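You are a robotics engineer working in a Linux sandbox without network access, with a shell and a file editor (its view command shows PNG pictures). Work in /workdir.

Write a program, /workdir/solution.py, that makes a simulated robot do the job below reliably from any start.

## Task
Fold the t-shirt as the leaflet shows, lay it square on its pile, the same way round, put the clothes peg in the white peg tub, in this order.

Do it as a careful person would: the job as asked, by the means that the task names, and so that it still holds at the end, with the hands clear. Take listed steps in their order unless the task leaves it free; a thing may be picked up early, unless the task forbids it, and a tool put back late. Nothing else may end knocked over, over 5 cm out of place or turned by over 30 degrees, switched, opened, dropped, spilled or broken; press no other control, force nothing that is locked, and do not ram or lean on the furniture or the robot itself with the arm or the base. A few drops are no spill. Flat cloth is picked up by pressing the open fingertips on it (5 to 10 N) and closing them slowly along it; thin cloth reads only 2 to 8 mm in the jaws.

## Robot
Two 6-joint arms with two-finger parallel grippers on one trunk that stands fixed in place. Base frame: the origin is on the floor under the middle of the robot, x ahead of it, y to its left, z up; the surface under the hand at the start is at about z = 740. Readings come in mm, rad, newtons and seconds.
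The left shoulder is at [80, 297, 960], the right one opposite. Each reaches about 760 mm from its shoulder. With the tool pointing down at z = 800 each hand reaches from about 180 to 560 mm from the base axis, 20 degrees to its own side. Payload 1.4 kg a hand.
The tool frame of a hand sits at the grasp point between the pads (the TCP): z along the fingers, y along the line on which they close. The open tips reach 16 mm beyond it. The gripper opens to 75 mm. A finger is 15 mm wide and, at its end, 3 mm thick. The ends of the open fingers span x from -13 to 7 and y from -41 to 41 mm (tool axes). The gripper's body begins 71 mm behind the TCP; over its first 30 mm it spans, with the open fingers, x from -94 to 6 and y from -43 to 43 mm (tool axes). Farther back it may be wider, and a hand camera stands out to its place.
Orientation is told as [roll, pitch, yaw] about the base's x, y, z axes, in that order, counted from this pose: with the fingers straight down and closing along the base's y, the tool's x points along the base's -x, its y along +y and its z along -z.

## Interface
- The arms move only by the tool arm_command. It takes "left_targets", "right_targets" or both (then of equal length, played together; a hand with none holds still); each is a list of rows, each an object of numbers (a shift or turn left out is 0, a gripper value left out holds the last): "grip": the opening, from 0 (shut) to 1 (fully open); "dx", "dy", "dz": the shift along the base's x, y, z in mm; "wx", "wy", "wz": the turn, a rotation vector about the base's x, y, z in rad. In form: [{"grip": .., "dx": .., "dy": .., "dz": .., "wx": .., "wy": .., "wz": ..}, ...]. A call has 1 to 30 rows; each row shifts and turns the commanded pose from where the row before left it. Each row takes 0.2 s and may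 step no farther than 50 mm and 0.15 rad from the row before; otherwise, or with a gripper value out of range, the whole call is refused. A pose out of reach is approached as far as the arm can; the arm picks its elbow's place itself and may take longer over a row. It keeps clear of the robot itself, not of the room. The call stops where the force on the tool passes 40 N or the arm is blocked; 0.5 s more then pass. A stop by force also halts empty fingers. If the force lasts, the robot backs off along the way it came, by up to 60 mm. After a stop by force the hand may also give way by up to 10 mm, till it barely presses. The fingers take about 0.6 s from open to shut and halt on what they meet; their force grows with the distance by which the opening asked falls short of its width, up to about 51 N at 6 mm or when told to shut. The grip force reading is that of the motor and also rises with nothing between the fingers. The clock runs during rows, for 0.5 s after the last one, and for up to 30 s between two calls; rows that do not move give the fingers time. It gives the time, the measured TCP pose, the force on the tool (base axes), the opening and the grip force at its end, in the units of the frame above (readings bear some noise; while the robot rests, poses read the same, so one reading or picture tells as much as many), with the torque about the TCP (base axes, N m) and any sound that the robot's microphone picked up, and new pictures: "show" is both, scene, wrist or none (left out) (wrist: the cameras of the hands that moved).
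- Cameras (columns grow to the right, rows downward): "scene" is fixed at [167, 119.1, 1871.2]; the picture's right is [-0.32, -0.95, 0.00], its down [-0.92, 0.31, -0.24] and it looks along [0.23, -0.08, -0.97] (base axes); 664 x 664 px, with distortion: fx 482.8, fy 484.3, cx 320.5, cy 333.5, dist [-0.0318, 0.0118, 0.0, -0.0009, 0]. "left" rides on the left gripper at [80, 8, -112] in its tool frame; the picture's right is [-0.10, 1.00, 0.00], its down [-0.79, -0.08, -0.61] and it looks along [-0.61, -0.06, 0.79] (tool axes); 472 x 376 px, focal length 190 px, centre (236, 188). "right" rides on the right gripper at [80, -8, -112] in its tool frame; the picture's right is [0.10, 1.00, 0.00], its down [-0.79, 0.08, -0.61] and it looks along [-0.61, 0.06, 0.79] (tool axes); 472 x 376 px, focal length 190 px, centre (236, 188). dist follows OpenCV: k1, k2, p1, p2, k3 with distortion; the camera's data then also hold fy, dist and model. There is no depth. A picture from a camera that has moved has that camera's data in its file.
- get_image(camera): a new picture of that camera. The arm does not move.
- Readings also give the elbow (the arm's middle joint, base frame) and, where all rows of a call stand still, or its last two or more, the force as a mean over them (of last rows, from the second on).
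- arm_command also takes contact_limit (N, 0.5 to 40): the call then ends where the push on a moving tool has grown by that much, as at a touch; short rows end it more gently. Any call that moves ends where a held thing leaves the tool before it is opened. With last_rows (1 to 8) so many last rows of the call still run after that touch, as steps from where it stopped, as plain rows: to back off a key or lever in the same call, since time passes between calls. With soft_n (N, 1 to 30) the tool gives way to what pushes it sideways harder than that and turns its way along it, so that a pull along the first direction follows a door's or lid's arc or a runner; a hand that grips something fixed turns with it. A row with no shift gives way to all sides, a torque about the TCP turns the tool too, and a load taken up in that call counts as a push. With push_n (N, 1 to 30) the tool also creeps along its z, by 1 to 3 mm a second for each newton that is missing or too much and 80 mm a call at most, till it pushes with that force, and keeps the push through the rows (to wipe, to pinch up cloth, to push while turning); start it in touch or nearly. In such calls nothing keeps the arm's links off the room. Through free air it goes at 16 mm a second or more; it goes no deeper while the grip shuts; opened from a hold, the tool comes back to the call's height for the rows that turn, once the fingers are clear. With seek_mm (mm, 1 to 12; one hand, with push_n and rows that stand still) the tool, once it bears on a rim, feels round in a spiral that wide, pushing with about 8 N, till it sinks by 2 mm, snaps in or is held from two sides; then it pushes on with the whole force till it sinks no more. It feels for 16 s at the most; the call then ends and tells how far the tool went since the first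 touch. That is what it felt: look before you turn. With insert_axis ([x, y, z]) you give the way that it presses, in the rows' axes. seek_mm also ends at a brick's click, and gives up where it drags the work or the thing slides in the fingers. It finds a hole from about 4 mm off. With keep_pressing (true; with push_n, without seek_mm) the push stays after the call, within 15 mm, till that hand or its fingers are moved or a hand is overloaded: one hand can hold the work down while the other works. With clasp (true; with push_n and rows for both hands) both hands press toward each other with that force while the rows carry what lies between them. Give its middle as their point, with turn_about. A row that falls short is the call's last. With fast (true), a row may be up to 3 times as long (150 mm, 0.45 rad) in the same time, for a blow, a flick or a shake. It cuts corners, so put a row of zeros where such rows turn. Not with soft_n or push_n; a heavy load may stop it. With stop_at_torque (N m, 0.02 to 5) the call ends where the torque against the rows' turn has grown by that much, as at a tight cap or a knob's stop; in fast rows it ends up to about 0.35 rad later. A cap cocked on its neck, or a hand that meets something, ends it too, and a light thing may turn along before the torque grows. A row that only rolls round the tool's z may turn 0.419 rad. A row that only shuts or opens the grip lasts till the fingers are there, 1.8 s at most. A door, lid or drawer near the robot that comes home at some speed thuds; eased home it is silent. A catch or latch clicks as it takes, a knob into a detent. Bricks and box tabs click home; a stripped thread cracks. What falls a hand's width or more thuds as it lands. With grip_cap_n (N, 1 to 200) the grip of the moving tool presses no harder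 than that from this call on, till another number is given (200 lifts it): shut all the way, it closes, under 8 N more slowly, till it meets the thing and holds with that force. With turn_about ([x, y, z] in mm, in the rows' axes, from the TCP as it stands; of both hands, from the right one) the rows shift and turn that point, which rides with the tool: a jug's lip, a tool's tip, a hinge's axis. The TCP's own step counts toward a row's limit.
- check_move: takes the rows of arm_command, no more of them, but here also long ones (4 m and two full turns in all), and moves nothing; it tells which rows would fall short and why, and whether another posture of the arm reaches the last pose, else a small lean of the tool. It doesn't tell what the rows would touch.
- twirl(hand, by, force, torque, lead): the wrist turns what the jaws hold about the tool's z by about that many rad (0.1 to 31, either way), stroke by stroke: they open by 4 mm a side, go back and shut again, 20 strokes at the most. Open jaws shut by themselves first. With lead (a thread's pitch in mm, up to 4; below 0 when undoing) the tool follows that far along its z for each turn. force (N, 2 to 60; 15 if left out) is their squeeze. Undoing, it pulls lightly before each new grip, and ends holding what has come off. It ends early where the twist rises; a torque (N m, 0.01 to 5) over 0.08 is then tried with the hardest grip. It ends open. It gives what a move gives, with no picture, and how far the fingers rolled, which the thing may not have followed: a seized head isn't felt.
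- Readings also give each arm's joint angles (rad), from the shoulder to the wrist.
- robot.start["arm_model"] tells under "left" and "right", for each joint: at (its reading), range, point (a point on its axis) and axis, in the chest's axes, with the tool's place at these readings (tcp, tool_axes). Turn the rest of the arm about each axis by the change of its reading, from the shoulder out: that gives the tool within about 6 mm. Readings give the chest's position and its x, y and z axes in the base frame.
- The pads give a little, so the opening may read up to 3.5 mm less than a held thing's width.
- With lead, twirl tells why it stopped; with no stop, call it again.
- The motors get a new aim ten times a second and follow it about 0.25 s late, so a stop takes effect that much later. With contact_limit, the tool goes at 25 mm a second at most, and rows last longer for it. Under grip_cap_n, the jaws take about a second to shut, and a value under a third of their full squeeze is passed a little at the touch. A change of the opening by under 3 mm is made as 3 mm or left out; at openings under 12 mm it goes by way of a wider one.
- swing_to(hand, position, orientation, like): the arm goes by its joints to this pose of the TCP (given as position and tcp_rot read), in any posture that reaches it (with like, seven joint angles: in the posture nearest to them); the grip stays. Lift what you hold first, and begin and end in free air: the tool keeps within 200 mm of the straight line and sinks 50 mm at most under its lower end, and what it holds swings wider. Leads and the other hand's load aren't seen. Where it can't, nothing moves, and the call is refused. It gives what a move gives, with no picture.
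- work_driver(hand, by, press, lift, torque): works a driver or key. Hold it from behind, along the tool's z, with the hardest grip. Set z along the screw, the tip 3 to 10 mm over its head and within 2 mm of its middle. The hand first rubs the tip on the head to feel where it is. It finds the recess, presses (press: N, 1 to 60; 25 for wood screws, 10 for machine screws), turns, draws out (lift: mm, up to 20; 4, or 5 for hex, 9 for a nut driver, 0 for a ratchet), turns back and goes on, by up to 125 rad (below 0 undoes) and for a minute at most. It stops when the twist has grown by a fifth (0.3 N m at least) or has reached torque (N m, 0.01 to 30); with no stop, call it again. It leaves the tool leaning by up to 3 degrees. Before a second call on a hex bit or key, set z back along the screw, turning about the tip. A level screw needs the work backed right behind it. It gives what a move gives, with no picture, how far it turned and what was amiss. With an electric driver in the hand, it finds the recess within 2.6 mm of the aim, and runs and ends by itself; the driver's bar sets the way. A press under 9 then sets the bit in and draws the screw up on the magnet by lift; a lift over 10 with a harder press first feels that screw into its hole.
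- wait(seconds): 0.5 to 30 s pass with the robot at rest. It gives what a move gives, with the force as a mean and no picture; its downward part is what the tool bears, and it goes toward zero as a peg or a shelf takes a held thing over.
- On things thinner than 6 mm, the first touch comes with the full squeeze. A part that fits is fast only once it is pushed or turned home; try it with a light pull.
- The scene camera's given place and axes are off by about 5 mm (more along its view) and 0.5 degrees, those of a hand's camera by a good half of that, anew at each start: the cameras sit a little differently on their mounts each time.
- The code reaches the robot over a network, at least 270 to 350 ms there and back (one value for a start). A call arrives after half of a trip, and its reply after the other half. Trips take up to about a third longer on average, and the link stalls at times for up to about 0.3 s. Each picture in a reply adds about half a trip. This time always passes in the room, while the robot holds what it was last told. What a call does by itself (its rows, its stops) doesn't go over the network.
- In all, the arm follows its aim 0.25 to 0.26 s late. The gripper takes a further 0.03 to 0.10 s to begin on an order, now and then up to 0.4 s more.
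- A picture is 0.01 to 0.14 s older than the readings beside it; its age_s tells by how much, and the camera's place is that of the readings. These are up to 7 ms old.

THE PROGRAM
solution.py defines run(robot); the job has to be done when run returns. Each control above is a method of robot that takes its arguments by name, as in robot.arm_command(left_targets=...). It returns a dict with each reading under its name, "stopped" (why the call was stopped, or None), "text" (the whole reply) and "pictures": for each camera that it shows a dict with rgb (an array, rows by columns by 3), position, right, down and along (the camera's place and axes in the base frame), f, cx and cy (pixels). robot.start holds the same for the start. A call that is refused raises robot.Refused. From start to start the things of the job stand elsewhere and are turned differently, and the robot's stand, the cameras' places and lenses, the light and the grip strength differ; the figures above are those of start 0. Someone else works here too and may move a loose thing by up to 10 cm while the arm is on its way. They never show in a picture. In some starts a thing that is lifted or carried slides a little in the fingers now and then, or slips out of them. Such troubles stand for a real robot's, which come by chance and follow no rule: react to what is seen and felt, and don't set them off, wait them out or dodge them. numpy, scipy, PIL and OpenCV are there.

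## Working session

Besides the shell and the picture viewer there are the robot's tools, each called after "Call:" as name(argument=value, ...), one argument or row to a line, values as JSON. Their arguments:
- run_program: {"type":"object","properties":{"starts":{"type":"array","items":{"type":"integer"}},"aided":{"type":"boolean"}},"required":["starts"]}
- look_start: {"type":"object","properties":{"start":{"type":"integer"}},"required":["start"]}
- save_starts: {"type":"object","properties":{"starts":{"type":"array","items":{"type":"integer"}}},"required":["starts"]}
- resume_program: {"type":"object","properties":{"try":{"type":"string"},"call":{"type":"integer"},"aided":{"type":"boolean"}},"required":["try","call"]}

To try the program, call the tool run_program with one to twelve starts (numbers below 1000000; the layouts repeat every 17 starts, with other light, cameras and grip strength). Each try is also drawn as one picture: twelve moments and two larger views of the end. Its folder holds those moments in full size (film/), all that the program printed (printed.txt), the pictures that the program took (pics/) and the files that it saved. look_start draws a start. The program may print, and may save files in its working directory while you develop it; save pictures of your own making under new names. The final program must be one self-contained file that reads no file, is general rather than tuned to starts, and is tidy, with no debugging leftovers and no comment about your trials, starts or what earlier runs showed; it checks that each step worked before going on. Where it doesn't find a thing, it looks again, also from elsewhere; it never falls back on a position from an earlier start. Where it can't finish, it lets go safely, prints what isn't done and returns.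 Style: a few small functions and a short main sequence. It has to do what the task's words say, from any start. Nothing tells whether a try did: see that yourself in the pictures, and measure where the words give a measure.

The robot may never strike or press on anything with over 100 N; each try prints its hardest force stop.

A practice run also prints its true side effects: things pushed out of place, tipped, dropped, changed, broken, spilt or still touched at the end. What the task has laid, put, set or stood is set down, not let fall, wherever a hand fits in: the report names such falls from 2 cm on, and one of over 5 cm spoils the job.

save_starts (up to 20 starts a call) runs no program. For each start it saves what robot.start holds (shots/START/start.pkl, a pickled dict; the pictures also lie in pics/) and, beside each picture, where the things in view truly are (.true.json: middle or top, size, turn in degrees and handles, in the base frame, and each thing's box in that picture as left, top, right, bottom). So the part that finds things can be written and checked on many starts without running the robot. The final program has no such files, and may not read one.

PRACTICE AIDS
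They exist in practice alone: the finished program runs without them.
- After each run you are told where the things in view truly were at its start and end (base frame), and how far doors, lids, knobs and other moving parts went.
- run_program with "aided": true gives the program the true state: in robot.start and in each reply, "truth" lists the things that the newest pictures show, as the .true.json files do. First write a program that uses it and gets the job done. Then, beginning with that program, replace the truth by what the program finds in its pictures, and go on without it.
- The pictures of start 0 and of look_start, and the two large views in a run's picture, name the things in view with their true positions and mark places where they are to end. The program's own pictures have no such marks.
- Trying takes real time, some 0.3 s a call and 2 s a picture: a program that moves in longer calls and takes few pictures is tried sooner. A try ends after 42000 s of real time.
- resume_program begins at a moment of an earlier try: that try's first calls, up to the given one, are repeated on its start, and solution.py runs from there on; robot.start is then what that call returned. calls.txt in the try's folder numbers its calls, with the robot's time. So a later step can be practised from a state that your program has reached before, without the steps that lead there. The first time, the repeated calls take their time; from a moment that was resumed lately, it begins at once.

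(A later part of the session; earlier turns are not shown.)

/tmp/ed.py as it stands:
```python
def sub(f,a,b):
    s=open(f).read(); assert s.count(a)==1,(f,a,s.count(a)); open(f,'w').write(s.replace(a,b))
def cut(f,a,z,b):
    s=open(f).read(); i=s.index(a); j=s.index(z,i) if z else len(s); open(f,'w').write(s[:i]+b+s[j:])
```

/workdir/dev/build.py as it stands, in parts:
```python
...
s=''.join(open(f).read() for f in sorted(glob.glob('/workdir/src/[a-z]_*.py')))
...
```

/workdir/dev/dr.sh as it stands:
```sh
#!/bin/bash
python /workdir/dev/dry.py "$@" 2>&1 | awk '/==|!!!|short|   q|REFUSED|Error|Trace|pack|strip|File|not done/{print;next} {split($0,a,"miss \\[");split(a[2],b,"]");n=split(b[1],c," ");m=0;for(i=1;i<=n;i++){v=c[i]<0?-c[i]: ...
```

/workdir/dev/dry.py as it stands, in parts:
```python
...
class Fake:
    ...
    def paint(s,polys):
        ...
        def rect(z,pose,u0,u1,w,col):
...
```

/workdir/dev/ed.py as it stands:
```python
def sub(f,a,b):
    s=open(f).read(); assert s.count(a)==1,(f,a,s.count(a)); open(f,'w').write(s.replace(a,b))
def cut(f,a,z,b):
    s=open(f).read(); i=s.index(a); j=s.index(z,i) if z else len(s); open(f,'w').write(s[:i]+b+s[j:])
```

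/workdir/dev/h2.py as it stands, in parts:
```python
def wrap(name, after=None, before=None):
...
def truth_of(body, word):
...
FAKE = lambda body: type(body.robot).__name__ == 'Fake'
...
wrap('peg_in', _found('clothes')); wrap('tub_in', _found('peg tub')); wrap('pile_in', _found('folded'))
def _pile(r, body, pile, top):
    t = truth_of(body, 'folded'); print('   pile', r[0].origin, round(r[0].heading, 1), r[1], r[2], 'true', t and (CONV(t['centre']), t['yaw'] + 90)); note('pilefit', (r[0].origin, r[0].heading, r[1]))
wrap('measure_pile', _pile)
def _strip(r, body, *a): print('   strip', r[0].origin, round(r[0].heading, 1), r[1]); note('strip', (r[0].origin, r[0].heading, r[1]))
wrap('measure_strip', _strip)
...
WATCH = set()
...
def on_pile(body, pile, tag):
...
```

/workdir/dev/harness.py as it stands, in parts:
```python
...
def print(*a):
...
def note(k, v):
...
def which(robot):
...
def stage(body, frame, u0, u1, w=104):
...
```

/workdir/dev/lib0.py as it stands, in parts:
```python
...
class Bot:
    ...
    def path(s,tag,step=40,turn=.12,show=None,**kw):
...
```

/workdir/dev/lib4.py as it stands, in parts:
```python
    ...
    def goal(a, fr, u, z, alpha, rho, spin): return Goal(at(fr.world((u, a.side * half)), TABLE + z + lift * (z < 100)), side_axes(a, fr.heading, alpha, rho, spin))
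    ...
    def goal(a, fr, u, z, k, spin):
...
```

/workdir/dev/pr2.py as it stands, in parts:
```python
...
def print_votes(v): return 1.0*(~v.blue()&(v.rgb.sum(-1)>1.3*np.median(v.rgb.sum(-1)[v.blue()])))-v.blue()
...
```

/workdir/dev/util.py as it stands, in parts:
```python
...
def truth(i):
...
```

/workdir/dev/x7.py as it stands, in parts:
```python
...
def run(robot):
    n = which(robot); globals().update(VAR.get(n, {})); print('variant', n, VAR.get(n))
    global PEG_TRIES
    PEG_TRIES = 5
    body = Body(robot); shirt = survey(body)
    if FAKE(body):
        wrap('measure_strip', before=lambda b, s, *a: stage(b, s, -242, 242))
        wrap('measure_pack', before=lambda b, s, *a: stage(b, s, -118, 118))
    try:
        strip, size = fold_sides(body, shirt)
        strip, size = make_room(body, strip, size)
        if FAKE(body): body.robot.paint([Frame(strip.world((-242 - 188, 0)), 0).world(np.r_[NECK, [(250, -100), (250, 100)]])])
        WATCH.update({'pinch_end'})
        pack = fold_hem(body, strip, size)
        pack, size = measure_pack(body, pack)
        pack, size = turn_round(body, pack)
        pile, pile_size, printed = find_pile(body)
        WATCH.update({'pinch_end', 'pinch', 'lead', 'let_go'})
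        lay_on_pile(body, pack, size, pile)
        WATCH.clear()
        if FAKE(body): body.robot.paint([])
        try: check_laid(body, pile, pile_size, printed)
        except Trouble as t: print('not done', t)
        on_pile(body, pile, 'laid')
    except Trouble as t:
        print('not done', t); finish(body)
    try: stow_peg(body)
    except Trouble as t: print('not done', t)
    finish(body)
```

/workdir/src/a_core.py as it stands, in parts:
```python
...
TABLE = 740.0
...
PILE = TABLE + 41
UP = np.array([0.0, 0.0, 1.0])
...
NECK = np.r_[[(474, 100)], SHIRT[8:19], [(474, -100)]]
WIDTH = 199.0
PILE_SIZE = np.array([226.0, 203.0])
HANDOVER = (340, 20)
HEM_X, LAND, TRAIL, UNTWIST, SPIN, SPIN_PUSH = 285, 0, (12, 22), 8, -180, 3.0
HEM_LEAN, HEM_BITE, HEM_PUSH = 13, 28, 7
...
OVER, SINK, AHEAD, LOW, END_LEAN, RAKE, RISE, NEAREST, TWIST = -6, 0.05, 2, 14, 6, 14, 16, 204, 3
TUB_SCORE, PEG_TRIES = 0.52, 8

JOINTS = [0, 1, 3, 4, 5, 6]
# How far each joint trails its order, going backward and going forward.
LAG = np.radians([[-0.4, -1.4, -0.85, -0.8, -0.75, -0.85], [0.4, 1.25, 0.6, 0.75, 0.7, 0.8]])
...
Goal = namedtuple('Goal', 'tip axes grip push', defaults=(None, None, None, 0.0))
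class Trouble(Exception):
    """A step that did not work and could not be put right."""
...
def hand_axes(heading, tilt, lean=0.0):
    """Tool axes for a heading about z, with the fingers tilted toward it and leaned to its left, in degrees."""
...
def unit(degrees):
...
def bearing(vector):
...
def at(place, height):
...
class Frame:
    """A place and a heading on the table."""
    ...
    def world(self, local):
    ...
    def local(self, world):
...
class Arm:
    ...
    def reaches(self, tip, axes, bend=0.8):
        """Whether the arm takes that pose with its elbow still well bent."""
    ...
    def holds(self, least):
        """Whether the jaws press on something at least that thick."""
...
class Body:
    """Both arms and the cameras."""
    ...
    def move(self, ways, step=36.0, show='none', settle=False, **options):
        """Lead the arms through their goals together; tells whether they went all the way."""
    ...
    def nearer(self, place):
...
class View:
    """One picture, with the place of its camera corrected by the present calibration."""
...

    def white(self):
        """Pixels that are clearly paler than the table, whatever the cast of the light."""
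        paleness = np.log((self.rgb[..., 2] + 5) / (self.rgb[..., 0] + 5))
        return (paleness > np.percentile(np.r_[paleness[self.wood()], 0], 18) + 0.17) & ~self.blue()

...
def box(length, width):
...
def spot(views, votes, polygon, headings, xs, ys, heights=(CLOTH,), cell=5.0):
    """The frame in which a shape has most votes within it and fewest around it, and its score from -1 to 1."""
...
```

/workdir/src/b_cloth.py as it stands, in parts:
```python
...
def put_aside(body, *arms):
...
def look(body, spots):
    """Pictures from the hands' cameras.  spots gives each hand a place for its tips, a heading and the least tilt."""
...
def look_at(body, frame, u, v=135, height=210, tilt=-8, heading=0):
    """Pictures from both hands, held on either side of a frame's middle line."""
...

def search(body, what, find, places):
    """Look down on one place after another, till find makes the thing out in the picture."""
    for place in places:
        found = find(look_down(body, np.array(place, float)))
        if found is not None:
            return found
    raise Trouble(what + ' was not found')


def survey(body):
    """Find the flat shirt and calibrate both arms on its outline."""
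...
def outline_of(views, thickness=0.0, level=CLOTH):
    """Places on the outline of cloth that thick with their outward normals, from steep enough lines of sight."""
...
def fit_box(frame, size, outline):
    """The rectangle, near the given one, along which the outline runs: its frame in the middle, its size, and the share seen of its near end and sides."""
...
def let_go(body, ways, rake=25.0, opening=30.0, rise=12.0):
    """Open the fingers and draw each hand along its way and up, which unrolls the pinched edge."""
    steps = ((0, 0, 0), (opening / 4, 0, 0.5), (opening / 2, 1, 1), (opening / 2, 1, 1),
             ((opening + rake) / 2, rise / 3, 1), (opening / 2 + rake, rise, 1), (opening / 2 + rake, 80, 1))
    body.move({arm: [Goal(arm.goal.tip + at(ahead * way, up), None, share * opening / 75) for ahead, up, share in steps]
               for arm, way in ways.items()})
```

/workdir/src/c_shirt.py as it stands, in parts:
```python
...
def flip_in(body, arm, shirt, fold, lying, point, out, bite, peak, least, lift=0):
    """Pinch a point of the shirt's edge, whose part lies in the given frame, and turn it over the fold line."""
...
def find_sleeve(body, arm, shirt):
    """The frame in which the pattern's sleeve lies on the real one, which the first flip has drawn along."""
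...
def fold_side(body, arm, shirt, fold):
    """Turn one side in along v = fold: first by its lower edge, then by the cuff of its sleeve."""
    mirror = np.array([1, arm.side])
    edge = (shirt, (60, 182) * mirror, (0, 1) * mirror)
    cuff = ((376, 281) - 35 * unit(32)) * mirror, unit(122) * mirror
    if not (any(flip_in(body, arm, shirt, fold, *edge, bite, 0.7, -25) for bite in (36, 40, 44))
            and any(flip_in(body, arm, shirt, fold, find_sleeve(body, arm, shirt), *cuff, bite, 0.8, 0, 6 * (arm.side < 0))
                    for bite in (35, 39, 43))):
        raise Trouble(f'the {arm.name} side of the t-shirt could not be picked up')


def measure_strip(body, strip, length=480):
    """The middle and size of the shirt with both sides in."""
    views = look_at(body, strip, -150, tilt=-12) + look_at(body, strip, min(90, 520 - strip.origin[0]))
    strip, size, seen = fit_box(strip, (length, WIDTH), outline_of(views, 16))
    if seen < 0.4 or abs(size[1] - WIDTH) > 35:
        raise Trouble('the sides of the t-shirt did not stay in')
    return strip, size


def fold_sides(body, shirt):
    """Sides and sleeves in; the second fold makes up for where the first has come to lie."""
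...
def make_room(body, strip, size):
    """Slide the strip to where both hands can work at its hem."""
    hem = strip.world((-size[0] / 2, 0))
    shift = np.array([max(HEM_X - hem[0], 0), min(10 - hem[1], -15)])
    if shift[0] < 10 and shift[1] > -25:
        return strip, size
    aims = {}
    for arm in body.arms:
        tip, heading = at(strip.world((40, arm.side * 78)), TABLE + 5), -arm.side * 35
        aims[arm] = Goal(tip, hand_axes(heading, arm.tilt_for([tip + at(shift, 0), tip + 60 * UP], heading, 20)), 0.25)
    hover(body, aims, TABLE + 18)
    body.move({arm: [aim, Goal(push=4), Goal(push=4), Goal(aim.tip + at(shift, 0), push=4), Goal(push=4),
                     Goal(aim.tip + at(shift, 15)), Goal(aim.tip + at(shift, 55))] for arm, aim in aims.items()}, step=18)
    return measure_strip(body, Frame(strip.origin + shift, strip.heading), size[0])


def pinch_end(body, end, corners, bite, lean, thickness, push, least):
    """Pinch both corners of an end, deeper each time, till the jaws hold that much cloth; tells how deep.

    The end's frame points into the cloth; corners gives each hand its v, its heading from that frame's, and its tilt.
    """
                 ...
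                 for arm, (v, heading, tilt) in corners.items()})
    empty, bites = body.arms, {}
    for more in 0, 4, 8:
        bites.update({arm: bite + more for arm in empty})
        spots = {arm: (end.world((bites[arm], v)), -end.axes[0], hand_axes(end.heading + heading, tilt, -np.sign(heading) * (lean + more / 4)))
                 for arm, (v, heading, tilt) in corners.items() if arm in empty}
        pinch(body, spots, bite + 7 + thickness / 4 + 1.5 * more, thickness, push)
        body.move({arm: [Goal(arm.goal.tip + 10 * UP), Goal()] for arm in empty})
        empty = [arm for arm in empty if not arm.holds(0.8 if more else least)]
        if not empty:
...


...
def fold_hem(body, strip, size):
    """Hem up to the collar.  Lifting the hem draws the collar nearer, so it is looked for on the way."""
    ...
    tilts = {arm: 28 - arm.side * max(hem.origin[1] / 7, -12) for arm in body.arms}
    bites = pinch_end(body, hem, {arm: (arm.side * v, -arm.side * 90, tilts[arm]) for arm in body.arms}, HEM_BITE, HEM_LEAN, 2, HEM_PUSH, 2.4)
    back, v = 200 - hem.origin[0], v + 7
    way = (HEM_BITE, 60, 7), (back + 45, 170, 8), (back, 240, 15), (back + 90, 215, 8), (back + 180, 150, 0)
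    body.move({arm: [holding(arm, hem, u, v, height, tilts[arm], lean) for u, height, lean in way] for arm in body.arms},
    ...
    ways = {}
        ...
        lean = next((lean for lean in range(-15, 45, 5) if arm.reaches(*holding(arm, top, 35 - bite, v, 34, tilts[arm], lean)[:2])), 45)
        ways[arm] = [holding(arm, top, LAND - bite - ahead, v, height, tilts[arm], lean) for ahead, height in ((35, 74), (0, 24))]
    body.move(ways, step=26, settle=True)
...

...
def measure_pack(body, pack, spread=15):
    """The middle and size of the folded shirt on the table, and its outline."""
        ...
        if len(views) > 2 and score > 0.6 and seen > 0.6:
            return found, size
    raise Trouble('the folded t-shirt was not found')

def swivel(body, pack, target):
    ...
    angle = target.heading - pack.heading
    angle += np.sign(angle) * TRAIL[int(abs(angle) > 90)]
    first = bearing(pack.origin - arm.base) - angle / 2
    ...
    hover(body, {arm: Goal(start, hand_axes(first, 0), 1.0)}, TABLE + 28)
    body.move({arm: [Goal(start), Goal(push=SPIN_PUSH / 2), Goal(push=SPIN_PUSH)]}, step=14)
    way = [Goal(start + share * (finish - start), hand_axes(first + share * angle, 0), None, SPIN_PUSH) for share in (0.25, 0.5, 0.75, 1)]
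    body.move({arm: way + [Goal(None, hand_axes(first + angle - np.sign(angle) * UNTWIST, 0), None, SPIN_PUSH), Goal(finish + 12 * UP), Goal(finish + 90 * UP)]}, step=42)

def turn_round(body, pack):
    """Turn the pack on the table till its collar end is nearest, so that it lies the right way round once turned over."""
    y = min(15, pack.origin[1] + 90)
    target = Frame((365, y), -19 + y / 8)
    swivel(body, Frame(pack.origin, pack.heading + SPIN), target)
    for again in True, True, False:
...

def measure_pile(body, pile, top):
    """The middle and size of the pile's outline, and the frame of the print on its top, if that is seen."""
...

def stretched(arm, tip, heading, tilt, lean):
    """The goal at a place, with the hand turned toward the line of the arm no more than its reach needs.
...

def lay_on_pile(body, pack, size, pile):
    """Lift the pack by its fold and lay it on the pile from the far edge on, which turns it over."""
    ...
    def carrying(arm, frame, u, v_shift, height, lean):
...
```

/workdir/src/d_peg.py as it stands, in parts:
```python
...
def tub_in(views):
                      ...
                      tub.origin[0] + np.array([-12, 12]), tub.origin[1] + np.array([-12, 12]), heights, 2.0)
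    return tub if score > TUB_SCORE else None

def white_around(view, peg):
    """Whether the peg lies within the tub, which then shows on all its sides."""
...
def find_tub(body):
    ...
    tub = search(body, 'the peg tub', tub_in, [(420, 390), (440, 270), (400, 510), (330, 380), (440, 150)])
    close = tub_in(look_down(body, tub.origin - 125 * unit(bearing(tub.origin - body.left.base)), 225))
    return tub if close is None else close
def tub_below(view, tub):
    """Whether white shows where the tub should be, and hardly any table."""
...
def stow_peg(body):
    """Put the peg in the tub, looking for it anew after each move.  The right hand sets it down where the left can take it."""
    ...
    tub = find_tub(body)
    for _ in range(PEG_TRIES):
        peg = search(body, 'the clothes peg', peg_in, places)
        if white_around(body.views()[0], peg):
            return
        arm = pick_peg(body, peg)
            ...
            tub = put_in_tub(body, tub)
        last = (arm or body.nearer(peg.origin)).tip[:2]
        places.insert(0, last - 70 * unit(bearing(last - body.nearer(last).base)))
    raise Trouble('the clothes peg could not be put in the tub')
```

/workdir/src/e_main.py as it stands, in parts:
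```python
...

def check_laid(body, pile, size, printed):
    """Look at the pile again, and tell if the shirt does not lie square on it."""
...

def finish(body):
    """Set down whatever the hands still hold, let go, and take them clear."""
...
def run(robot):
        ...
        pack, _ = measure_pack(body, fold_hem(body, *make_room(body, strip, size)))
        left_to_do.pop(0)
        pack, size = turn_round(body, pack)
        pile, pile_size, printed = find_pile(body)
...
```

```bash
cd /workdir; python dev/hl.py 012 013 014 015 016 018 | cut -c1-260; cat dev/dry.py; cat dev/pr2.py
```

```text
012 lean 3 stops 0 / 2 w [2.5, 3.2, 3.9, 3.9] missx -5.0
012 lean 6 stops 0 / 9 w [0.0, 0.0, 1.5, 2.0, 2.8, 2.9, 3.0, 3.1, 3.1, 3.2, 3.2, 3.2, 3.4, 4.0, 4.2, 4.4, 4.8, 4.9] missx -4.0
012 lean 9 stops 0 / 1 w [3.2, 4.6] missx -3.0
014 lean 6 stops 3 / 3 w [0.0, 1.3, 2.2, 2.9, 3.2, 3.4] missx 0.0
014 lean 7 stops 0 / 9 w [1.4, 1.7, 1.8, 1.8, 1.9, 2.2, 2.2, 2.7, 2.8, 3.1, 3.3, 3.4, 3.4, 3.6, 4.0, 4.2, 4.2, 4.6] missx -5.0
016 lean 9 stops 1 / 12 w [1.9, 2.0, 2.0, 2.0, 2.2, 2.4, 2.4, 2.4, 2.7, 2.8, 2.8, 2.9, 3.4, 3.4, 3.6, 3.6, 3.8, 3.8, 3.8, 4.0, 4.1, 4.2, 4.4, 4.5] missx -6.0
018 lean 13 stops 8 / 12 w [0.0, 0.0, 0.0, 0.0, 1.5, 1.6, 1.8, 2.0, 2.0, 2.1, 2.3, 2.3, 2.4, 2.6, 2.7, 2.7, 2.7, 2.8, 2.9, 3.1, 3.2, 3.4, 3.6, 3.8] missx -6.0
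"kinematic dry run with a flat synthetic picture"
import sys,importlib.util
sys.path.insert(0,'/workdir/dev')
from kin import *
from fit0 import POLY
class Fake:
    class Refused(Exception):pass
    def __init__(s,i):
        s.start=start(i); T={**truth(i%17),**truth(i)}; s.start['truth']=list(T.values()); s.k={h:Kin(s.start['arm_model'][h]) for h in('left','right')}
        s.q={h:s.k[h].at.copy() for h in s.k}; s.c={h:s.k[h].fk(s.q[h]) for h in s.k}; s.t=0; s.g={h:1 for h in s.k}
        import re;PILES=eval(re.search(r'PILES = (\{.*?\})',open('/workdir/dev/h2.py').read(),re.S).group(1));s.pile=PILES[i%17]
        u=T.get('peg tub') or T['white peg tub'];s.tub=(*(u.get('centre') or u['top'])[:2],u['yaw']);s.peg=(*T['clothes peg']['centre'][:2],T['clothes peg']['yaw']);s.held=None
        t=T['blue club t-shirt'];s.org=np.array([t['own_corners'][0][0],t['neck'][1]]);s.paint([POLY+s.org])
        s.mount={h:(s.c[h][1].T@(s.start['pictures'][h]['position']-s.c[h][0]),Rm(s.start['pictures'][h])@s.c[h][1]) for h in s.k}
        s.start['pictures']={c:s.pic(c) for c in('scene','left','right')}
    def paint(s,polys):
        s.tex=np.full((1200,1800,3),(215,180,130),'u1')
        for p in polys: cv2.fillPoly(s.tex,[((p+[0,900])[:,::-1]*16).round().astype('i4')],(50,90,150),cv2.LINE_AA,4)
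    def things(s,p,uv,d,img):
        def rect(z,pose,u0,u1,w,col):
            G=(p['position']+d*((z-p['position'][2])/np.minimum(d[:,2:],-.01)))[:,:2]-pose[:2];a=np.radians(pose[2]);u=G@[np.cos(a),np.sin(a)];v=G@[-np.sin(a),np.cos(a)]
            img.reshape(-1,3)[(u>u0)&(u<u1)&(abs(v)<w)]=col
        for z in 744,758,772: rect(z,s.tub,-62,62,42,(235,225,215))
        if not s.held: rect(749,s.peg,-37,37,10,(170,30,30))
        rect(772,s.pile,-112,112,101,(50,90,150));rect(781,s.pile,-75,-5,35,(235,225,215))
    def pic(s,c):
        p=dict(s.start['pictures'][c])
        if c!='scene':
            P,R=s.k[c].fk(s.q[c]);p['position']=P+R@s.mount[c][0];p['right'],p['down'],p['along']=s.mount[c][1]@R.T
        h,w=p['rgb'].shape[:2];uv=np.stack(np.meshgrid(np.arange(w),np.arange(h)),-1).reshape(-1,2)
        d=ray(p,uv);G=p['position']+d*((742-p['position'][2])/np.minimum(d[:,2:],-.01));G=G.reshape(h,w,3).astype('f4')
        p['rgb']=cv2.remap(s.tex,G[...,1]+900,G[...,0],cv2.INTER_LINEAR)
        s.things(p,uv,d,p['rgb'])
        if c!='scene':p['rgb'][200:]=40
        return p
    def arm_command(s,**a):
        n=0;moved=[]
        for h in s.k:
            worst=0
            for r in a.get(h+'_targets',[]):
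                d=np.array([r.get(k,0) for k in('dx','dy','dz')]);w=np.array([r.get(k,0) for k in('wx','wy','wz')])
                m=3 if a.get('fast') else 1
                assert np.linalg.norm(d)<=50.01*m and np.linalg.norm(w)<=.1501*m,(d,w)
                s.g[h]=r.get('grip',s.g[h]); assert 0<=s.g[h]<=1
                s.c[h]=(s.c[h][0]+d,Rot.from_rotvec(w).as_matrix()@s.c[h][1])
                q,e=s.k[h].ik(*s.c[h],s.q[h]);worst=max(worst,e)
                fr=np.radians([0.42,1.4,.85,.85,.77,.85]);s.q[h]=np.clip(s.q[h],q-fr,q+fr)
                P,R=s.k[h].fk(s.q[h])
                if s.g[h]<.03 and not s.held and np.linalg.norm(P-[*s.peg[:2],760])<25: s.held=h
                if s.held==h and s.g[h]>.1: s.held=None;s.peg=(*(P+16*R[:,2])[:2],np.degrees(np.arctan2(R[1,0],R[0,0])));print('   q peg set',s.peg,P,'tub',s.tub)
            n=max(n,len(a.get(h+'_targets',[])))
            if h+'_targets' in a: moved.append(h)
            if worst>2: print('   !!!',h,'short by',round(worst),s.q[h])
        assert 1<=n<=30
        s.t+=.2*n+.9
        cams={'both':['scene']+moved,'scene':['scene'],'wrist':moved}.get(a.get('show'),[])
        o=dict(t=s.t,stopped=None,text='',pictures={c:s.pic(c) for c in cams},truth=s.start['truth'])
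        for h in s.k:
            p,R=s.k[h].fk(s.q[h])
            o.update({h+'_position':p.tolist(),h+'_tcp_rot':Rot.from_matrix(R@R0).as_euler('xyz').tolist(),h+'_contact_force':[0,0,0],h+'_gripper_width':max(20 if s.held==h else 6,75*s.g[h]),h+'_gripper_force':50*(s.g[h]<.03),h+'_joint angles':np.insert(s.q[h],2,0).tolist()})
        return o
if __name__=='__main__':
    import os;os.chdir('/tmp')
    sp=importlib.util.spec_from_file_location('s','/workdir/solution.py');m=importlib.util.module_from_spec(sp);sp.loader.exec_module(m)
    for i in sys.argv[1:]: print('== start',i);f=Fake(int(i));m.run(f);print('== time',f.t)
import sys;sys.path.insert(0,'/workdir/dev')
from off import *
PRINT=np.vstack([np.r_[[(0,0)],[corner+radius*unit(bearing(-corner)+angle) for radius in (21.5,17.5) for angle in range(0,361,15)]] for corner in box(53,55)]+[[(0,0)],box(26,20)[[0,1,2,3,0]]])
def print_votes(v): return 1.0*(~v.blue()&(v.rgb.sum(-1)>1.3*np.median(v.rgb.sum(-1)[v.blue()])))-v.blue()
import re
PILES=eval(re.search(r'PILES = (\{.*?\})',open('/workdir/dev/h2.py').read(),re.S).group(1))
X=[];Y=[];E=[]
for R in sys.argv[1:]:
 for d in dirs(R,None):
  L=load(d);cv=conv(d,L);P=[e['notes']['pilefit'] for e in L if 'pilefit' in e.get('notes',{})];s=int(d.split('start')[-1])
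  K=[k for k,e in enumerate(L) if e['who']=='lead']
  if not P: continue
  size=P[0][2];P=Frame(*P[0][:2]);I=[i for i,e in enumerate(L) if 'pilefit' in e.get('notes',{})];T=Frame(cv(PILES[s%17][:2]),PILES[s%17][2]+[e['notes']['shirt0'] for e in L if 'shirt0' in e.get('notes',{})][0][1])
  c=P.world((-38,0));v=body_at(d,L[I[0]-1]).views()
  f,sc=spot(v,print_votes,PRINT,P.heading+np.arange(-18,19,2),c[0]+np.array([-30,30]),c[1]+np.array([-30,30]),[PILE],1.5)
  print(R,s,'fit',T.local(P.origin).round(),'%.1f'%(P.heading-T.heading),size.round(),'print',T.local(f.origin).round(),'%.1f'%(f.heading-T.heading),'%.2f'%sc);E.append([*T.local(P.origin),P.heading-T.heading,*T.local(f.origin),f.heading-T.heading])
  if len(K)<4 or R<'016': continue
  e=L[K[2]];v=[v for v in body_at(d,e).views() if v.arm and v.arm.name=='left'];c=P.world((-10,0))
  f,sc=spot(v,print_votes,PRINT,P.heading+np.arange(-18,19,2),c[0]+np.array([-50,50]),c[1]+np.array([-45,45]),[PILE+26],1.5)
  t=[t for t in L[K[-1]]['rep'].get('truth',[]) if 'club' in t['name'] and 'neck' in t]
  hv=np.mean([P.local(e['arms'][a]['tip'])[1] for a in('left','right')])
  X.append([P.local(f.origin)[1],np.radians(f.heading-P.heading),1]);Y.append(P.local(cv(t[0]['neck']))[1])
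X=np.array(X);Y=np.array(Y);b=np.linalg.lstsq(X,Y,rcond=None)[0];print(b,np.std(X@b-Y),np.std(X@[1,120,0]-Y),np.mean(X@[1,120,0]-Y))
print(np.mean(E,0),np.std(E,0))
```

```bash
cd /workdir; cp -r src dev/src_r018; cat > /tmp/e.py <<'EOF'
import sys;sys.path.insert(0,'/workdir/dev')
from ed import *
A,B,C,D,E=[f'/workdir/src/{n}.py' for n in('a_core','b_cloth','c_shirt','d_peg','e_main')]
cut(A,"WIDTH = 199.0","\nJOINTS =",'''WIDTH = 195.0                                              # of the shirt with its sides in
PILE_SIZE = np.array([222.0, 201.0])
PILE_PRINT = np.array([-40.0, 3.0])                        # place of the print on the pile
LAID_PRINT = -21.0                                         # its u on the shirt that lies square on top
HANDOVER = (340, 20)
BITE, OVER, HANG, SLACK, STRICT, SPOIL = 34, -8, 3, 5, (10, 13), 0
''')
sub(A,'''    def white(self):''','''    def print_votes(self):
        """1 for pixels that are paler than the cloth, -1 for those of plain cloth."""
        light, blue = self.rgb.sum(-1), self.blue()
        return 1.0 * (~blue & (light > 1.3 * np.median(np.r_[light[blue], 0]))) - blue

    def white(self):''')
cut(B,"    body.move({arm: [Goal(arm.goal.tip + at(ahead * way, up)",None,'''    if not body.move({arm: [Goal(arm.goal.tip + at(ahead * way, up), None, share * opening / 75) for ahead, up, share in steps]
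                      for arm, way in ways.items()}):
        body.move({arm: [Goal(grip=opening / 75), Goal(arm.tip + 80 * UP)] for arm in ways})
''')
sub(C,'''any(flip_in(body, arm, shirt, fold, find_sleeve(body, arm, shirt), *cuff, bite, 0.8, 0, 6 * (arm.side < 0))''',
      '''any(flip_in(body, arm, shirt, fold - 3 + arm.side, find_sleeve(body, arm, shirt), *cuff, bite, 0.8, 0, 6 * (arm.side < 0))''')
sub(C,'''    views = look_at(body, strip, -150, tilt=-12) + look_at(body, strip, min(90, 520 - strip.origin[0]))
''','''    views = [view for u, tilt in ((-150, -12), (min(90, 520 - strip.origin[0]), -8), (-130, -16))
             for view in look_at(body, strip, u, tilt=tilt)]
''')
sub(C,"max(HEM_X - hem[0], 0)","max(285 - hem[0], 0)")
sub(C,"def pinch_end(body, end, corners, bite, lean, thickness, push, least):","def pinch_end(body, end, corners, bite, lean, thickness):")
sub(C,'''    for more in 0, 4, 8:
''','''    for more, share in (0, 1), (4, 0.7), (8, 1), (4, 0.3):
''')
sub(C,"-np.sign(heading) * (lean + more / 4)","-np.sign(heading) * share * lean")
sub(C,"1.5 * more, thickness, push)","1.5 * more, thickness)")
sub(C,"0.8 if more else least","0.8 if more else 2.4")
sub(C,"HEM_BITE, HEM_LEAN, 2, HEM_PUSH, 2.4)","28, 9, 2)")
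sub(C,"way = (HEM_BITE, 60, 7)","way = (28, 60, 7)")
sub(C,"LAND - bite - ahead","-bite - ahead")
sub(C,"np.sign(angle) * TRAIL[int(abs(angle) > 90)]","np.sign(angle) * (22 if abs(angle) > 90 else 12)")
sub(C,"Goal(push=SPIN_PUSH / 2), Goal(push=SPIN_PUSH)","Goal(push=1.5), Goal(push=3)")
cut(C,"    way = [Goal(start + share * (finish - start)","\n\ndef turn_round",'''    way = [Goal(start + share * (finish - start), hand_axes(first + share * angle, 0), push=3) for share in (0.25, 0.5, 0.75, 1)]
    untwist = Goal(axes=hand_axes(first + angle - np.sign(angle) * 8, 0), push=3)
    body.move({arm: way + [untwist, Goal(finish + 12 * UP), Goal(finish + 90 * UP)]}, step=42)
''')
sub(C,"pack.heading + SPIN","pack.heading - 180")
sub(C,"            return found, size\n","            return found, np.array([np.clip(size[0], 224, 242), size[1]])\n")
cut(C,"def measure_pile(","def stretched(",'''def print_in(views, pile, u, height):
    """The frame of the chest print, four rings round a bar, on a shirt that lies at that height on the pile."""
    rings = [[(0, 0)] + [corner + radius * unit(bearing(-corner) + angle) for radius in (21.5, 17.5) for angle in range(0, 361, 15)]
             for corner in box(53, 55)]
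    shape, (x, y) = np.vstack(rings + [(0, 0), box(26, 20)[[0, 1, 2, 3, 0]]]), pile.world((u, 0))
    found, score = spot(views, View.print_votes, shape, pile.heading + np.arange(-18, 19, 2), (x - 50, x + 50), (y - 45, y + 45), [height], 1.5)
    return found if score > 0.27 else None


def over_pile(body, pile, top):
    """Two pictures of the pile from the left hand."""
    put_aside(body, body.right)
    return [view for u in (-45, 75) for view in look(body, {body.left: (at(pile.world((u, 0)), top + 215), 0, -8)})]


def find_pile(body):
    """The frame of the pile's top, with u toward the collar: its outline gives the heading, the print on it the place."""
    for places, tolerance in ([(290, 400), (300, 300)], 12), ([(300, 510), (400, 400), (240, 380)], 25):
        pile = search(body, 'the pile', pile_in, places)
        views = over_pile(body, pile, PILE)
        pile, size, _ = fit_box(pile, PILE_SIZE, outline_of(views, 6, PILE - 12))
        printed = print_in(views[:1], pile, PILE_PRINT[0], PILE)
        if printed is not None and np.abs(np.r_[size - PILE_SIZE, pile.local(printed.origin) - PILE_PRINT]).max() < tolerance + 3:
            return Frame(Frame(printed.origin, pile.heading + 1).world(-PILE_PRINT), pile.heading + 1)
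    raise Trouble('no pile with its collars away from the robot was found')


def offsets(views, pile):
    """By its print: how far beyond its place the shirt lies, how far its collar is to the left, and how it is turned."""
    printed = print_in(views, pile, -10, PILE + 26)
    if printed is None:
        return None
    (u, v), angle = pile.local(printed.origin), printed.heading - pile.heading
    return u - LAID_PRINT, v + 85 * np.radians(angle) + 4, angle


''')
cut(C,"def lay_on_pile(",None,'''def carrying(arm, frame, v, middle, lean, skew=(0, 0)):
    """The goal of a hand that holds the pack, v beside the middle between the hands; skew is the left hand's lead in u and z."""
    u, aside, height = middle + arm.side * np.array([skew[0] / 2, v, skew[1] / 2])
    heading = frame.heading if arm.side > 0 or frame.origin[1] < 180 else max(frame.heading, 0)
    return stretched(arm, at(frame.world((u, aside)), height), heading + 90, FOLD_TILT[arm.name], lean)


def carry(body, frame, v, steps, **options):
    body.move({arm: [carrying(arm, frame, v, *step) for step in steps] for arm in body.arms}, **options)
    if not all(arm.holds(0.8) for arm in body.arms):
        raise Trouble('the t-shirt slipped out of the fingers')


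def lift_pack(body, pack, size):
    """Lift the pack by the corners of its fold; tells half the distance between the hands, and the length that hangs."""
    fold, v = Frame(pack.world((size[0] / 2, 0)), pack.heading + 180), size[1] / 2 - 18
    bites = pinch_end(body, fold, {arm: (-arm.side * v, -90, FOLD_TILT[arm.name]) for arm in body.arms}, BITE, 0, 24)
    span = size[0] - np.mean(list(bites.values()))
    way = (8, TABLE + 50, 0), (40, TABLE + 130, -5), (85, TABLE + 205, -20), (95, PILE + span + 42, -35)
    carry(body, pack, v + 4, [((span - size[0] / 2 - back, 0, height), lean) for back, height, lean in way])
    return v + 4, span


def way_down(body, pile, v, span, farther, lift):
    """Steps from hanging over the pile's far edge to lying on it all but for the fold.  Lifting the left hand swings the collar left."""
    for short in range(0, 41, 2):                          # the far edge may be beyond the right hand
        over, aside = (119 + OVER + farther, 0) + short * unit(208)
        if body.right.reaches(*carrying(body.right, pile, v, (over, aside, PILE + span + 12), -35)[:2], 0.46):
            break
    near, hang = 119 + farther - span, HANG + lift + (12 * (short > 0) - aside) / 1.2
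    return [((over + back * (near - over), (1 - back) * aside, PILE + up * span), 41 * back - 35, (-back * (5 + lift / 2), (1 - back) * hang))
            for back, up in ((-0.02, 1.21), (0, 1.02), (0.06, 0.88), (0.38, 0.67), (0.68, 0.455), (0.88, 0.26))]


def lay_on_pile(body, pile, v, span):
    """Lay the hanging pack on the pile from the far edge on, which turns it over; it is taken up again if it lands askew."""
    farther, lift = 0, SPOIL
    for tolerance in *STRICT, None:
        way = way_down(body, pile, v, span, farther, lift)
        carry(body, pile, v, way[:1], settle=True)
        carry(body, pile, v, way[1:], step=30, settle=True, show='wrist')
        beyond, aside, angle = offsets([view for view in body.views() if view.arm is body.left], pile) or (15, 0, 0)
        if tolerance is None or max(-beyond, abs(aside)) < tolerance:
            break
        carry(body, pile, v, way[-2::-1], step=30)
        farther, lift = farther + max(8 - beyond, 0), np.clip(lift - aside / 1.3, -30, 30)
    skew = np.clip(1.4 * angle - 5, -14, 6), 0
    u = pile.local((body.left.tip + body.right.tip) / 2)[0] - SLACK - max(beyond, 0)
    u += max(NEAREST + 6 - pile.world((u - skew[0] / 2, -v))[0], 0)
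    for back, height in (0.3 * (way[-1][0][0] - u), 28), (0, 14):
        carry(body, pile, v, [((u + back, 0, PILE + height), 6, skew)], step=12, settle=True)
    room = {body.left: body.left.tip[0] - NEAREST + 12, body.right: body.right.tip[0] - NEAREST}
    let_go(body, {arm: -pile.axes[0] * np.clip(room[arm] / 43, 0, 1) for arm in body.arms}, 30, 26, 24)
''')
sub(A,"HANDOVER = (340, 20)\n","NEAREST = 216.0                                            # x to which the right hand can come over the pile\nFOLD_TILT = {'left': -8, 'right': 40}\nHANDOVER = (340, 20)\n")
sub(D,"score > TUB_SCORE","score > 0.52")
sub(D,"range(PEG_TRIES)","range(8)")
sub(D,"tub.origin - 125 * unit(bearing(tub.origin - body.left.base)), 225))","short_of(body, tub.origin), 225))")
sub(D,'''        if white_around(body.views()[0], peg):
''','''        view = body.views()[0]
        if white_around(view, peg) or (np.all(np.abs(tub.local(peg.origin)) < (35, 28)) and tub_below(view, tub)):
''')
cut(D,"        last = (arm or body.nearer","    raise Trouble('the clothes peg could not","        places.insert(0, short_of(body, (arm or body.nearer(peg.origin)).tip[:2]))\n")
sub(B,'''def search(body''','''def short_of(body, place):
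    """Where the nearer hand has a place in the middle of its picture."""
    way = place - body.nearer(place).base
    return place - np.clip(np.linalg.norm(way) - 150, 50, 125) * unit(bearing(way))


def search(body''')
cut(E,"def check_laid(","def finish(",'''def check_laid(body, pile):
    """Look at the pile again, and tell if the shirt does not lie square on it."""
    views = over_pile(body, pile, PILE + 20)
    found = offsets(views[:1], pile) or offsets(views[1:], pile)
    if found is None:
        raise Trouble('the t-shirt does not lie face up on its pile')
    if np.abs(found[:2]).max() > 22:
        print('Not done: the t-shirt lies on its pile, but not square.')


''')
cut(E,"        pile, pile_size, printed = find_pile(body)","        left_to_do.pop(0)\n        stow_peg",'''        pile = find_pile(body)
        lay_on_pile(body, pile, *lift_pack(body, pack, size))
        check_laid(body, pile)
''')
EOF
python /tmp/e.py && python - <<'EOF'
import sys;sys.path.insert(0,'/workdir/dev')
import util,numpy as np
for i in range(17):
    T=util.truth(i);u=T.get('peg tub') or T.get('white peg tub');p=T.get('clothes peg')
    print(i,p and np.round(p['centre'][:2]),u and np.round((u.get('centre') or u['top'])[:2]),end=' | ')
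EOF
```

```text
0 [ 428. -221.] [584. 408.] | 1 [ 291. -291.] [597. 289.] | 2 [ 386. -232.] [566. 408.] | 3 [ 397. -182.] [632. 454.] | 4 [ 379. -260.] [591. 393.] | 5 [ 405. -200.] [559. 431.] | 6 [ 346. -184.] [533. 503.] | 7 [ 346. -375.] [602. 287.] | 8 [ 333. -308.] [597. 306.] | 9 [ 323. -333.] [588. 283.] | 10 [ 322. -224.] [562. 449.] | 11 [ 399. -231.] [587. 365.] | 12 [ 305. -345.] [605. 261.] | 13 [ 290. -190.] [593. 421.] | 14 [ 327. -169.] [560. 517.] | 15 [ 316. -231.] [544. 477.] | 16 [ 341. -282.] [587. 331.] | 
```

```bash
cd /workdir; cat > /tmp/e.py <<'EOF'
import sys;sys.path.insert(0,'/workdir/dev')
from ed import *
A,B,C,D,E=[f'/workdir/src/{n}.py' for n in('a_core','b_cloth','c_shirt','d_peg','e_main')]
sub(C,"((-0.02, 1.21)","((0.02, 1.21)")
sub(C,'''    heading = frame.heading if arm.side > 0 or frame.origin[1] < 180 else max(frame.heading, 0)
    return stretched(arm, at(frame.world((u, aside)), height), heading + 90, FOLD_TILT[arm.name], lean)
''','''    tip = at(frame.world((u, aside)), height)
    across = arm.side * tip[1] < -130                      # a hand far over on the other side cannot turn back so far
    return stretched(arm, tip, 90 + (max(frame.heading, 0) if across else frame.heading), FOLD_TILT[arm.name], lean)
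''')
H='/workdir/dev/h2.py'
cut(H,"def _pile(r, body, pile, top):","def _strip(",'''def _pile(r, body):
    t = truth_of(body, 'folded'); print('   pile', r.origin, round(r.heading, 1), 'true', t and (CONV(t['centre']), t['yaw'] + 90)); note('pilefit', (r.origin, r.heading, None))
wrap('find_pile', _pile)
def _off(r, *a): print('   offsets', r and np.array(r)); note('offsets', r)
wrap('offsets', _off)
wrap('fit_box', lambda r, *a: print('     box', r[0].origin, round(r[0].heading, 1), r[1], r[2]))
''')
sub('/workdir/dev/dry.py',";rect(781,s.pile,-75,-5,35,(235,225,215))",'''
        G=(p['position']+d*((781-p['position'][2])/np.minimum(d[:,2:],-.01)))[:,:2]-s.pile[:2];a=np.radians(s.pile[2]);u=abs(G@[np.cos(a),np.sin(a)]+40);v=abs(G@[-np.sin(a),np.cos(a)]-3)
        img.reshape(-1,3)[(abs(np.hypot(u-26.5,v-27.5)-19.5)<2.5)|((u<13)&(v<10))]=(235,225,215)''')
EOF
python /tmp/e.py; cat > dev/x8.py <<'EOF'
VAR = {}
def run(robot):
    n = which(robot); globals().update(VAR.get(n, {})); print('variant', n, VAR.get(n))
    body = Body(robot); shirt = survey(body)
    if FAKE(body):
        wrap('measure_strip', before=lambda b, s, *a: stage(b, s, -242, 242, 98))
        wrap('measure_pack', before=lambda b, s, *a: stage(b, s, -118, 118, 98))
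    try:
        strip, size = fold_sides(body, shirt)
        strip, size = make_room(body, strip, size)
        if FAKE(body): body.robot.paint([Frame(strip.world((-242 - 188, 0)), 0).world(np.r_[NECK, [(250, -100), (250, 100)]])])
        pack = fold_hem(body, strip, size)
        pack, size = measure_pack(body, pack)
        pack, size = turn_round(body, pack)
        pile = find_pile(body)
        WATCH.update({'carry', 'let_go'})
        lay_on_pile(body, pile, *lift_pack(body, pack, size))
        WATCH.clear()
        if FAKE(body): body.robot.paint([])
        try: check_laid(body, pile)
        except Trouble as t: print('not done', t)
        on_pile(body, pile, 'laid')
    except Trouble as t:
        print('not done', t); finish(body)
    try: stow_peg(body)
    except Trouble as t: print('not done', t)
    finish(body)
EOF
python dev/build.py h2 x8; time python dev/dry.py 3 2>&1 | grep -A200 "   pile" | cut -c1-150 | head -90
```

```text
   pile [373.8 499. ] -0.9 true (array([373.5, 498.8]), -2.0)
 69 travel    t=207.6 T=18312 l tip [453.4  99.7 890.1] miss [-0.  -0.3  0.1] F [0, 0, 0] w 75.0 0 
 69 travel    t=207.6 T=18312 r tip [ 391.8 -100.7  890. ] miss [0. 0. 0.] F [0, 0, 0] w 75.0 0 
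 70 travel    t=209.1 T=18312 l tip [483.8  65.  854. ] miss [-0.2 -0.3  0. ] F [0, 0, 0] w 47.0 0 
 70 travel    t=209.1 T=18312 r tip [436.5 -89.2 853.9] miss [-0.1 -0.  -0.1] F [0, 0, 0] w 47.0 0 
 71 hover     t=211.2 T=18312 l tip [484.   64.9 799.2] miss [-0.  -0.4  0.2] F [0, 0, 0] w 47.0 0 
 71 hover     t=211.2 T=18312 r tip [436.6 -89.2 799. ] miss [0. 0. 0.] F [0, 0, 0] w 47.0 0 
 72 hover     t=212.9 T=18312 l tip [483.9  64.8 786.2] miss [-0.2 -0.4  0.2] F [0, 0, 0] w 47.0 0 
 72 hover     t=212.9 T=18312 r tip [436.6 -89.2 786. ] miss [-0.  0.  0.] F [0, 0, 0] w 47.0 0 
 73 pinch     t=217.4 T=18312 l tip [449.   83.7 723.4] miss [-12.5  11.6 -22.6] F [0, 0, 0] w 6 50 
 73 pinch     t=217.4 T=18312 r tip [398.5 -96.  724.9] miss [-15.6 -13.8 -21.1] F [0, 0, 0] w 6 50 
 74 pinch_end t=218.7 T=18313 l tip [461.3  71.8 756.1] miss [-0.2 -0.3  0.1] F [0, 0, 0] w 6 50 
 74 pinch_end t=218.7 T=18313 r tip [414.1 -82.3 755.9] miss [-0.1 -0.1 -0.1] F [0, 0, 0] w 6 50 
 75 carry     t=221.6 T=18313 l tip [ 371.7  103.7 1017.8] miss [-0.2 -0.1  1.1] F [0, 0, 0] w 6 50 
 75 carry     t=221.6 T=18313 r tip [ 322.2  -58.2 1016.5] miss [ 0.1 -0.  -0.2] F [0, 0, 0] w 6 50 
 76 carry     t=225.7 T=18318 l tip [ 447.6  564.  1029.1] miss [ 0.1 -0.1 -0.4] F [0, 0, 0] w 6 50 
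 76 carry     t=225.7 T=18318 r tip [ 444.6  394.  1001.2] miss [-0.2 -0.7 -0.1] F [0, 0, 0] w 6 50 
 77 carry     t=230.8 T=18319 l tip [316.6 582.9 834. ] miss [0.3 0.5 0.9] F [0, 0, 0] w 6 50 
 77 carry     t=230.8 T=18319 r tip [318.  413.1 830.9] miss [0.1 0.3 1.2] F [0, 0, 0] w 6 50 
     spot print_votes [331.8 503.6] -2.925061846929709 0.14
   offsets None
 78 carry     t=234.1 T=18320 l tip [302.1 584.9 809. ] miss [-0.  0.  0.] F [0, 0, 0] w 6 50 
 78 carry     t=234.1 T=18320 r tip [304.3 415.  808. ] miss [-0.1 -0.3 -1. ] F [0, 0, 0] w 6 50 
 79 carry     t=236.0 T=18320 l tip [296.2 585.  795. ] miss [0. 0. 0.] F [0, 0, 0] w 6 50 
 79 carry     t=236.0 T=18320 r tip [298.5 415.4 795. ] miss [0. 0. 0.] F [0, 0, 0] w 6 50 
 80 let_go    t=238.5 T=18321 l tip [253.1 585.6 874.4] miss [-0.1 -0.1 -0.6] F [0, 0, 0] w 26.0 0 
 80 let_go    t=238.5 T=18321 r tip [255.3 415.3 872.8] miss [-0.1 -0.8 -2.2] F [0, 0, 0] w 26.0 0 
 81 travel    t=246.7 T=18321 r tip [ 249.9 -469.7  999.9] miss [-0.1  0.3 -0.1] F [0, 0, 0] w 75.0 0 
 82 travel    t=250.6 T=18321 l tip [ 328.6  499.9 1015.4] miss [-0.2  0.2 -0.6] F [0, 0, 0] w 75.0 0 
 83 travel    t=252.9 T=18321 l tip [ 448.5  497.5 1016.3] miss [-0.3 -0.2  0.3] F [0, 0, 0] w 75.0 0 
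     spot print_votes [327.3 503.6] -0.9250618469297089 0.39
   offsets [-25.6   7.9   0. ]
Not done: the t-shirt lies on its pile, but not square.
 84 travel    t=256.8 T=18321 l tip [ 329.6   59.8 1000.5] miss [-0.4 -0.2  0.5] F [0, 0, 0] w 75.0 0 
   on pile laid middle [  57.  -414.3] corners [ 241. -133. -143. -239. -130. -603.  260. -682.] top 747.0 neck [ 120.7 -511.8] fit [0.3 0.2]
 85 travel    t=260.3 T=18322 l tip [419.9 389.8 989.9] miss [-0.1 -0.2 -0.1] F [0, 0, 0] w 75.0 0 
     spot white_votes [630. 455.] 100 0.83
     spot white_votes [630. 457.] 100 0.92
   see peg tub (array([630., 457.]), np.int64(100)) true (array([630.6, 456.9]), -82.0)
 86 travel    t=262.4 T=18322 l tip [509.6 423.8 965.1] miss [ 0.1 -0.   0.1] F [0, 0, 0] w 75.0 0 
     spot white_votes [630. 460.] 100 0.82
     spot white_votes [630. 456.] 100 0.93
   see peg tub (array([630., 456.]), np.int64(100)) true (array([630.6, 456.9]), -82.0)
 87 travel    t=265.1 T=18322 l tip [250.  470.3 999.9] miss [-0.   0.3 -0.1] F [0, 0, 0] w 75.0 0 
 88 travel    t=267.8 T=18322 r tip [ 339.2 -260.   989.2] miss [-0.8 -0.  -0.8] F [0, 0, 0] w 75.0 0 
   see clothes (array([ 396.3, -178.8]), np.float64(156.1)) true (array([ 395.9, -179.2]), -24.0)
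   white_around False
 89 travel    t=270.1 T=18322 r tip [ 396.7 -178.6  855.3] miss [0.4 0.2 0.3] F [0, 0, 0] w 48.75 0 
   see clothes (array([ 396.2, -178.6]), np.float64(156.1)) true (array([ 395.9, -179.2]), -24.0)
 90 pick_peg  t=272.2 T=18322 r tip [ 396.2 -178.6  790. ] miss [-0. -0. -0.] F [0, 0, 0] w 48.75 0 
   see clothes (array([ 396.3, -178.5]), np.float64(156.0)) true (array([ 395.9, -179.2]), -24.0)
 91 pick_peg  t=273.9 T=18322 r tip [ 396.3 -178.5  761. ] miss [-0. -0. -0.] F [0, 0, 0] w 48.75 0 
 92 pick_peg  t=275.6 T=18322 r tip [ 396.3 -178.5  745. ] miss [-0. -0. -0.] F [0, 0, 0] w 48.75 0 
 93 pick_peg  t=277.3 T=18322 r tip [ 396.3 -178.5  745. ] miss [-0. -0. -0.] F [0, 0, 0] w 20 50 
 94 pick_peg  t=278.8 T=18322 r tip [ 396.  -178.6  794.8] miss [-0.3 -0.1 -0.2] F [0, 0, 0] w 20 50 
 95 travel    t=281.3 T=18322 r tip [340.   19.8 840.7] miss [-0.  -0.2 -0.3] F [0, 0, 0] w 20 50 
 96 hover     t=283.4 T=18322 r tip [340.1  19.9 786. ] miss [ 0.1 -0.1 -0. ] F [0, 0, 0] w 20 50 
 97 hover     t=285.1 T=18323 r tip [340.1  19.9 773. ] miss [ 0.1 -0.1 -0. ] F [0, 0, 0] w 20 50 
 98 set_down  t=287.2 T=18323 r tip [339.2  18.3 742.4] miss [-0.8 -1.7 -2.6] F [0, 0, 0] w 20 50 
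   q peg set (np.float64(336.8567225875524), np.float64(14.737925805765657), np.float64(179.9726320229642)) [336.9  14.8 759.1] tub (632.0, 454.0, -82
 99 set_down  t=289.9 T=18323 r tip [340.2  19.5 854.7] miss [ 0.2 -0.5 -0.3] F [0, 0, 0] w 34.0 0 
100 travel    t=294.0 T=18323 r tip [ 249.7 -470.3 1000. ] miss [-0.3 -0.3  0. ] F [0, 0, 0] w 75.0 0 
101 travel    t=297.5 T=18323 l tip [252.1 108.  989.7] miss [ 0.3  0.1 -0.3] F [0, 0, 0] w 75.0 0 
   see clothes (array([336. ,  17.1]), np.float64(-179.9)) true (array([ 395.9, -179.2]), -24.0)
   white_around False
102 travel    t=300.2 T=18323 l tip [336.2  16.8 854.9] miss [ 0.2 -0.3 -0.1] F [0, 0, 0] w 48.75 0 
   see clothes (array([336. ,  16.8]), np.float64(-179.8)) true (array([ 395.9, -179.2]), -24.0)
103 pick_peg  t=302.3 T=18323 l tip [336.2  16.9 790. ] miss [0.2 0.  0. ] F [0, 0, 0] w 48.75 0 
   see clothes (array([336. ,  16.8]), np.float64(-180.0)) true (array([ 395.9, -179.2]), -24.0)
104 pick_peg  t=304.0 T=18323 l tip [336.2  16.9 761. ] miss [ 0.2  0.1 -0. ] F [0, 0, 0] w 48.75 0 
105 pick_peg  t=305.7 T=18323 l tip [336.2  16.9 745. ] miss [ 0.2  0.1 -0. ] F [0, 0, 0] w 48.75 0 
106 pick_peg  t=307.4 T=18323 l tip [336.2  17.  744.9] miss [ 0.2  0.2 -0.1] F [0, 0, 0] w 20 50 
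107 pick_peg  t=308.9 T=18323 l tip [336.2  17.  794.9] miss [ 0.2  0.2 -0.1] F [0, 0, 0] w 20 50 
108 travel    t=314.0 T=18324 l tip [630.  456.2 838.3] miss [-0.   0.2  0.3] F [0, 0, 0] w 20 50 
   tub_below True
109 travel    t=315.3 T=18324 l tip [629.9 456.2 844.1] miss [-0.1  0.2  0.1] F [0, 0, 0] w 20 50 
110 hover     t=317.4 T=18324 l tip [629.8 456.2 788.6] miss [-0.2  0.2 -0.4] F [0, 0, 0] w 20 50 
111 hover     t=319.1 T=18324 l tip [630.  456.2 776.1] miss [-0.   0.2  0.1] F [0, 0, 0] w 20 50 
112 set_down  t=321.2 T=18324 l tip [627.1 456.2 742.4] miss [-2.9  0.2 -5.6] F [0, 0, 0] w 20 50 
   q peg set (np.float64(630.5085497411158), np.float64(451.725004905941), np.float64(-79.89905275422974)) [624.9 450.7 762.6] tub (632.0, 454.0, -82.
113 set_down  t=323.9 T=18324 l tip [629.7 457.  858.5] miss [-0.3  1.   0.5] F [0, 0, 0] w 34.0 0 
114 travel    t=328.0 T=18324 l tip [508.6 424.  990.3] miss [-0.6  0.3  0.3] F [0, 0, 0] w 75.0 0 
   see clothes (array([629. , 453.5]), np.float64(100.2)) true (array([ 395.9, -179.2]), -24.0)
   white_around True
115 travel    t=330.5 T=18324 l tip [250.  470.  999.8] miss [ 0.   0.  -0.2] F [0, 0, 0] w 75.0 0 
== time 330.5000000000002
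real	0m24.196s
user	0m31.340s
sys	0m0.383s
```

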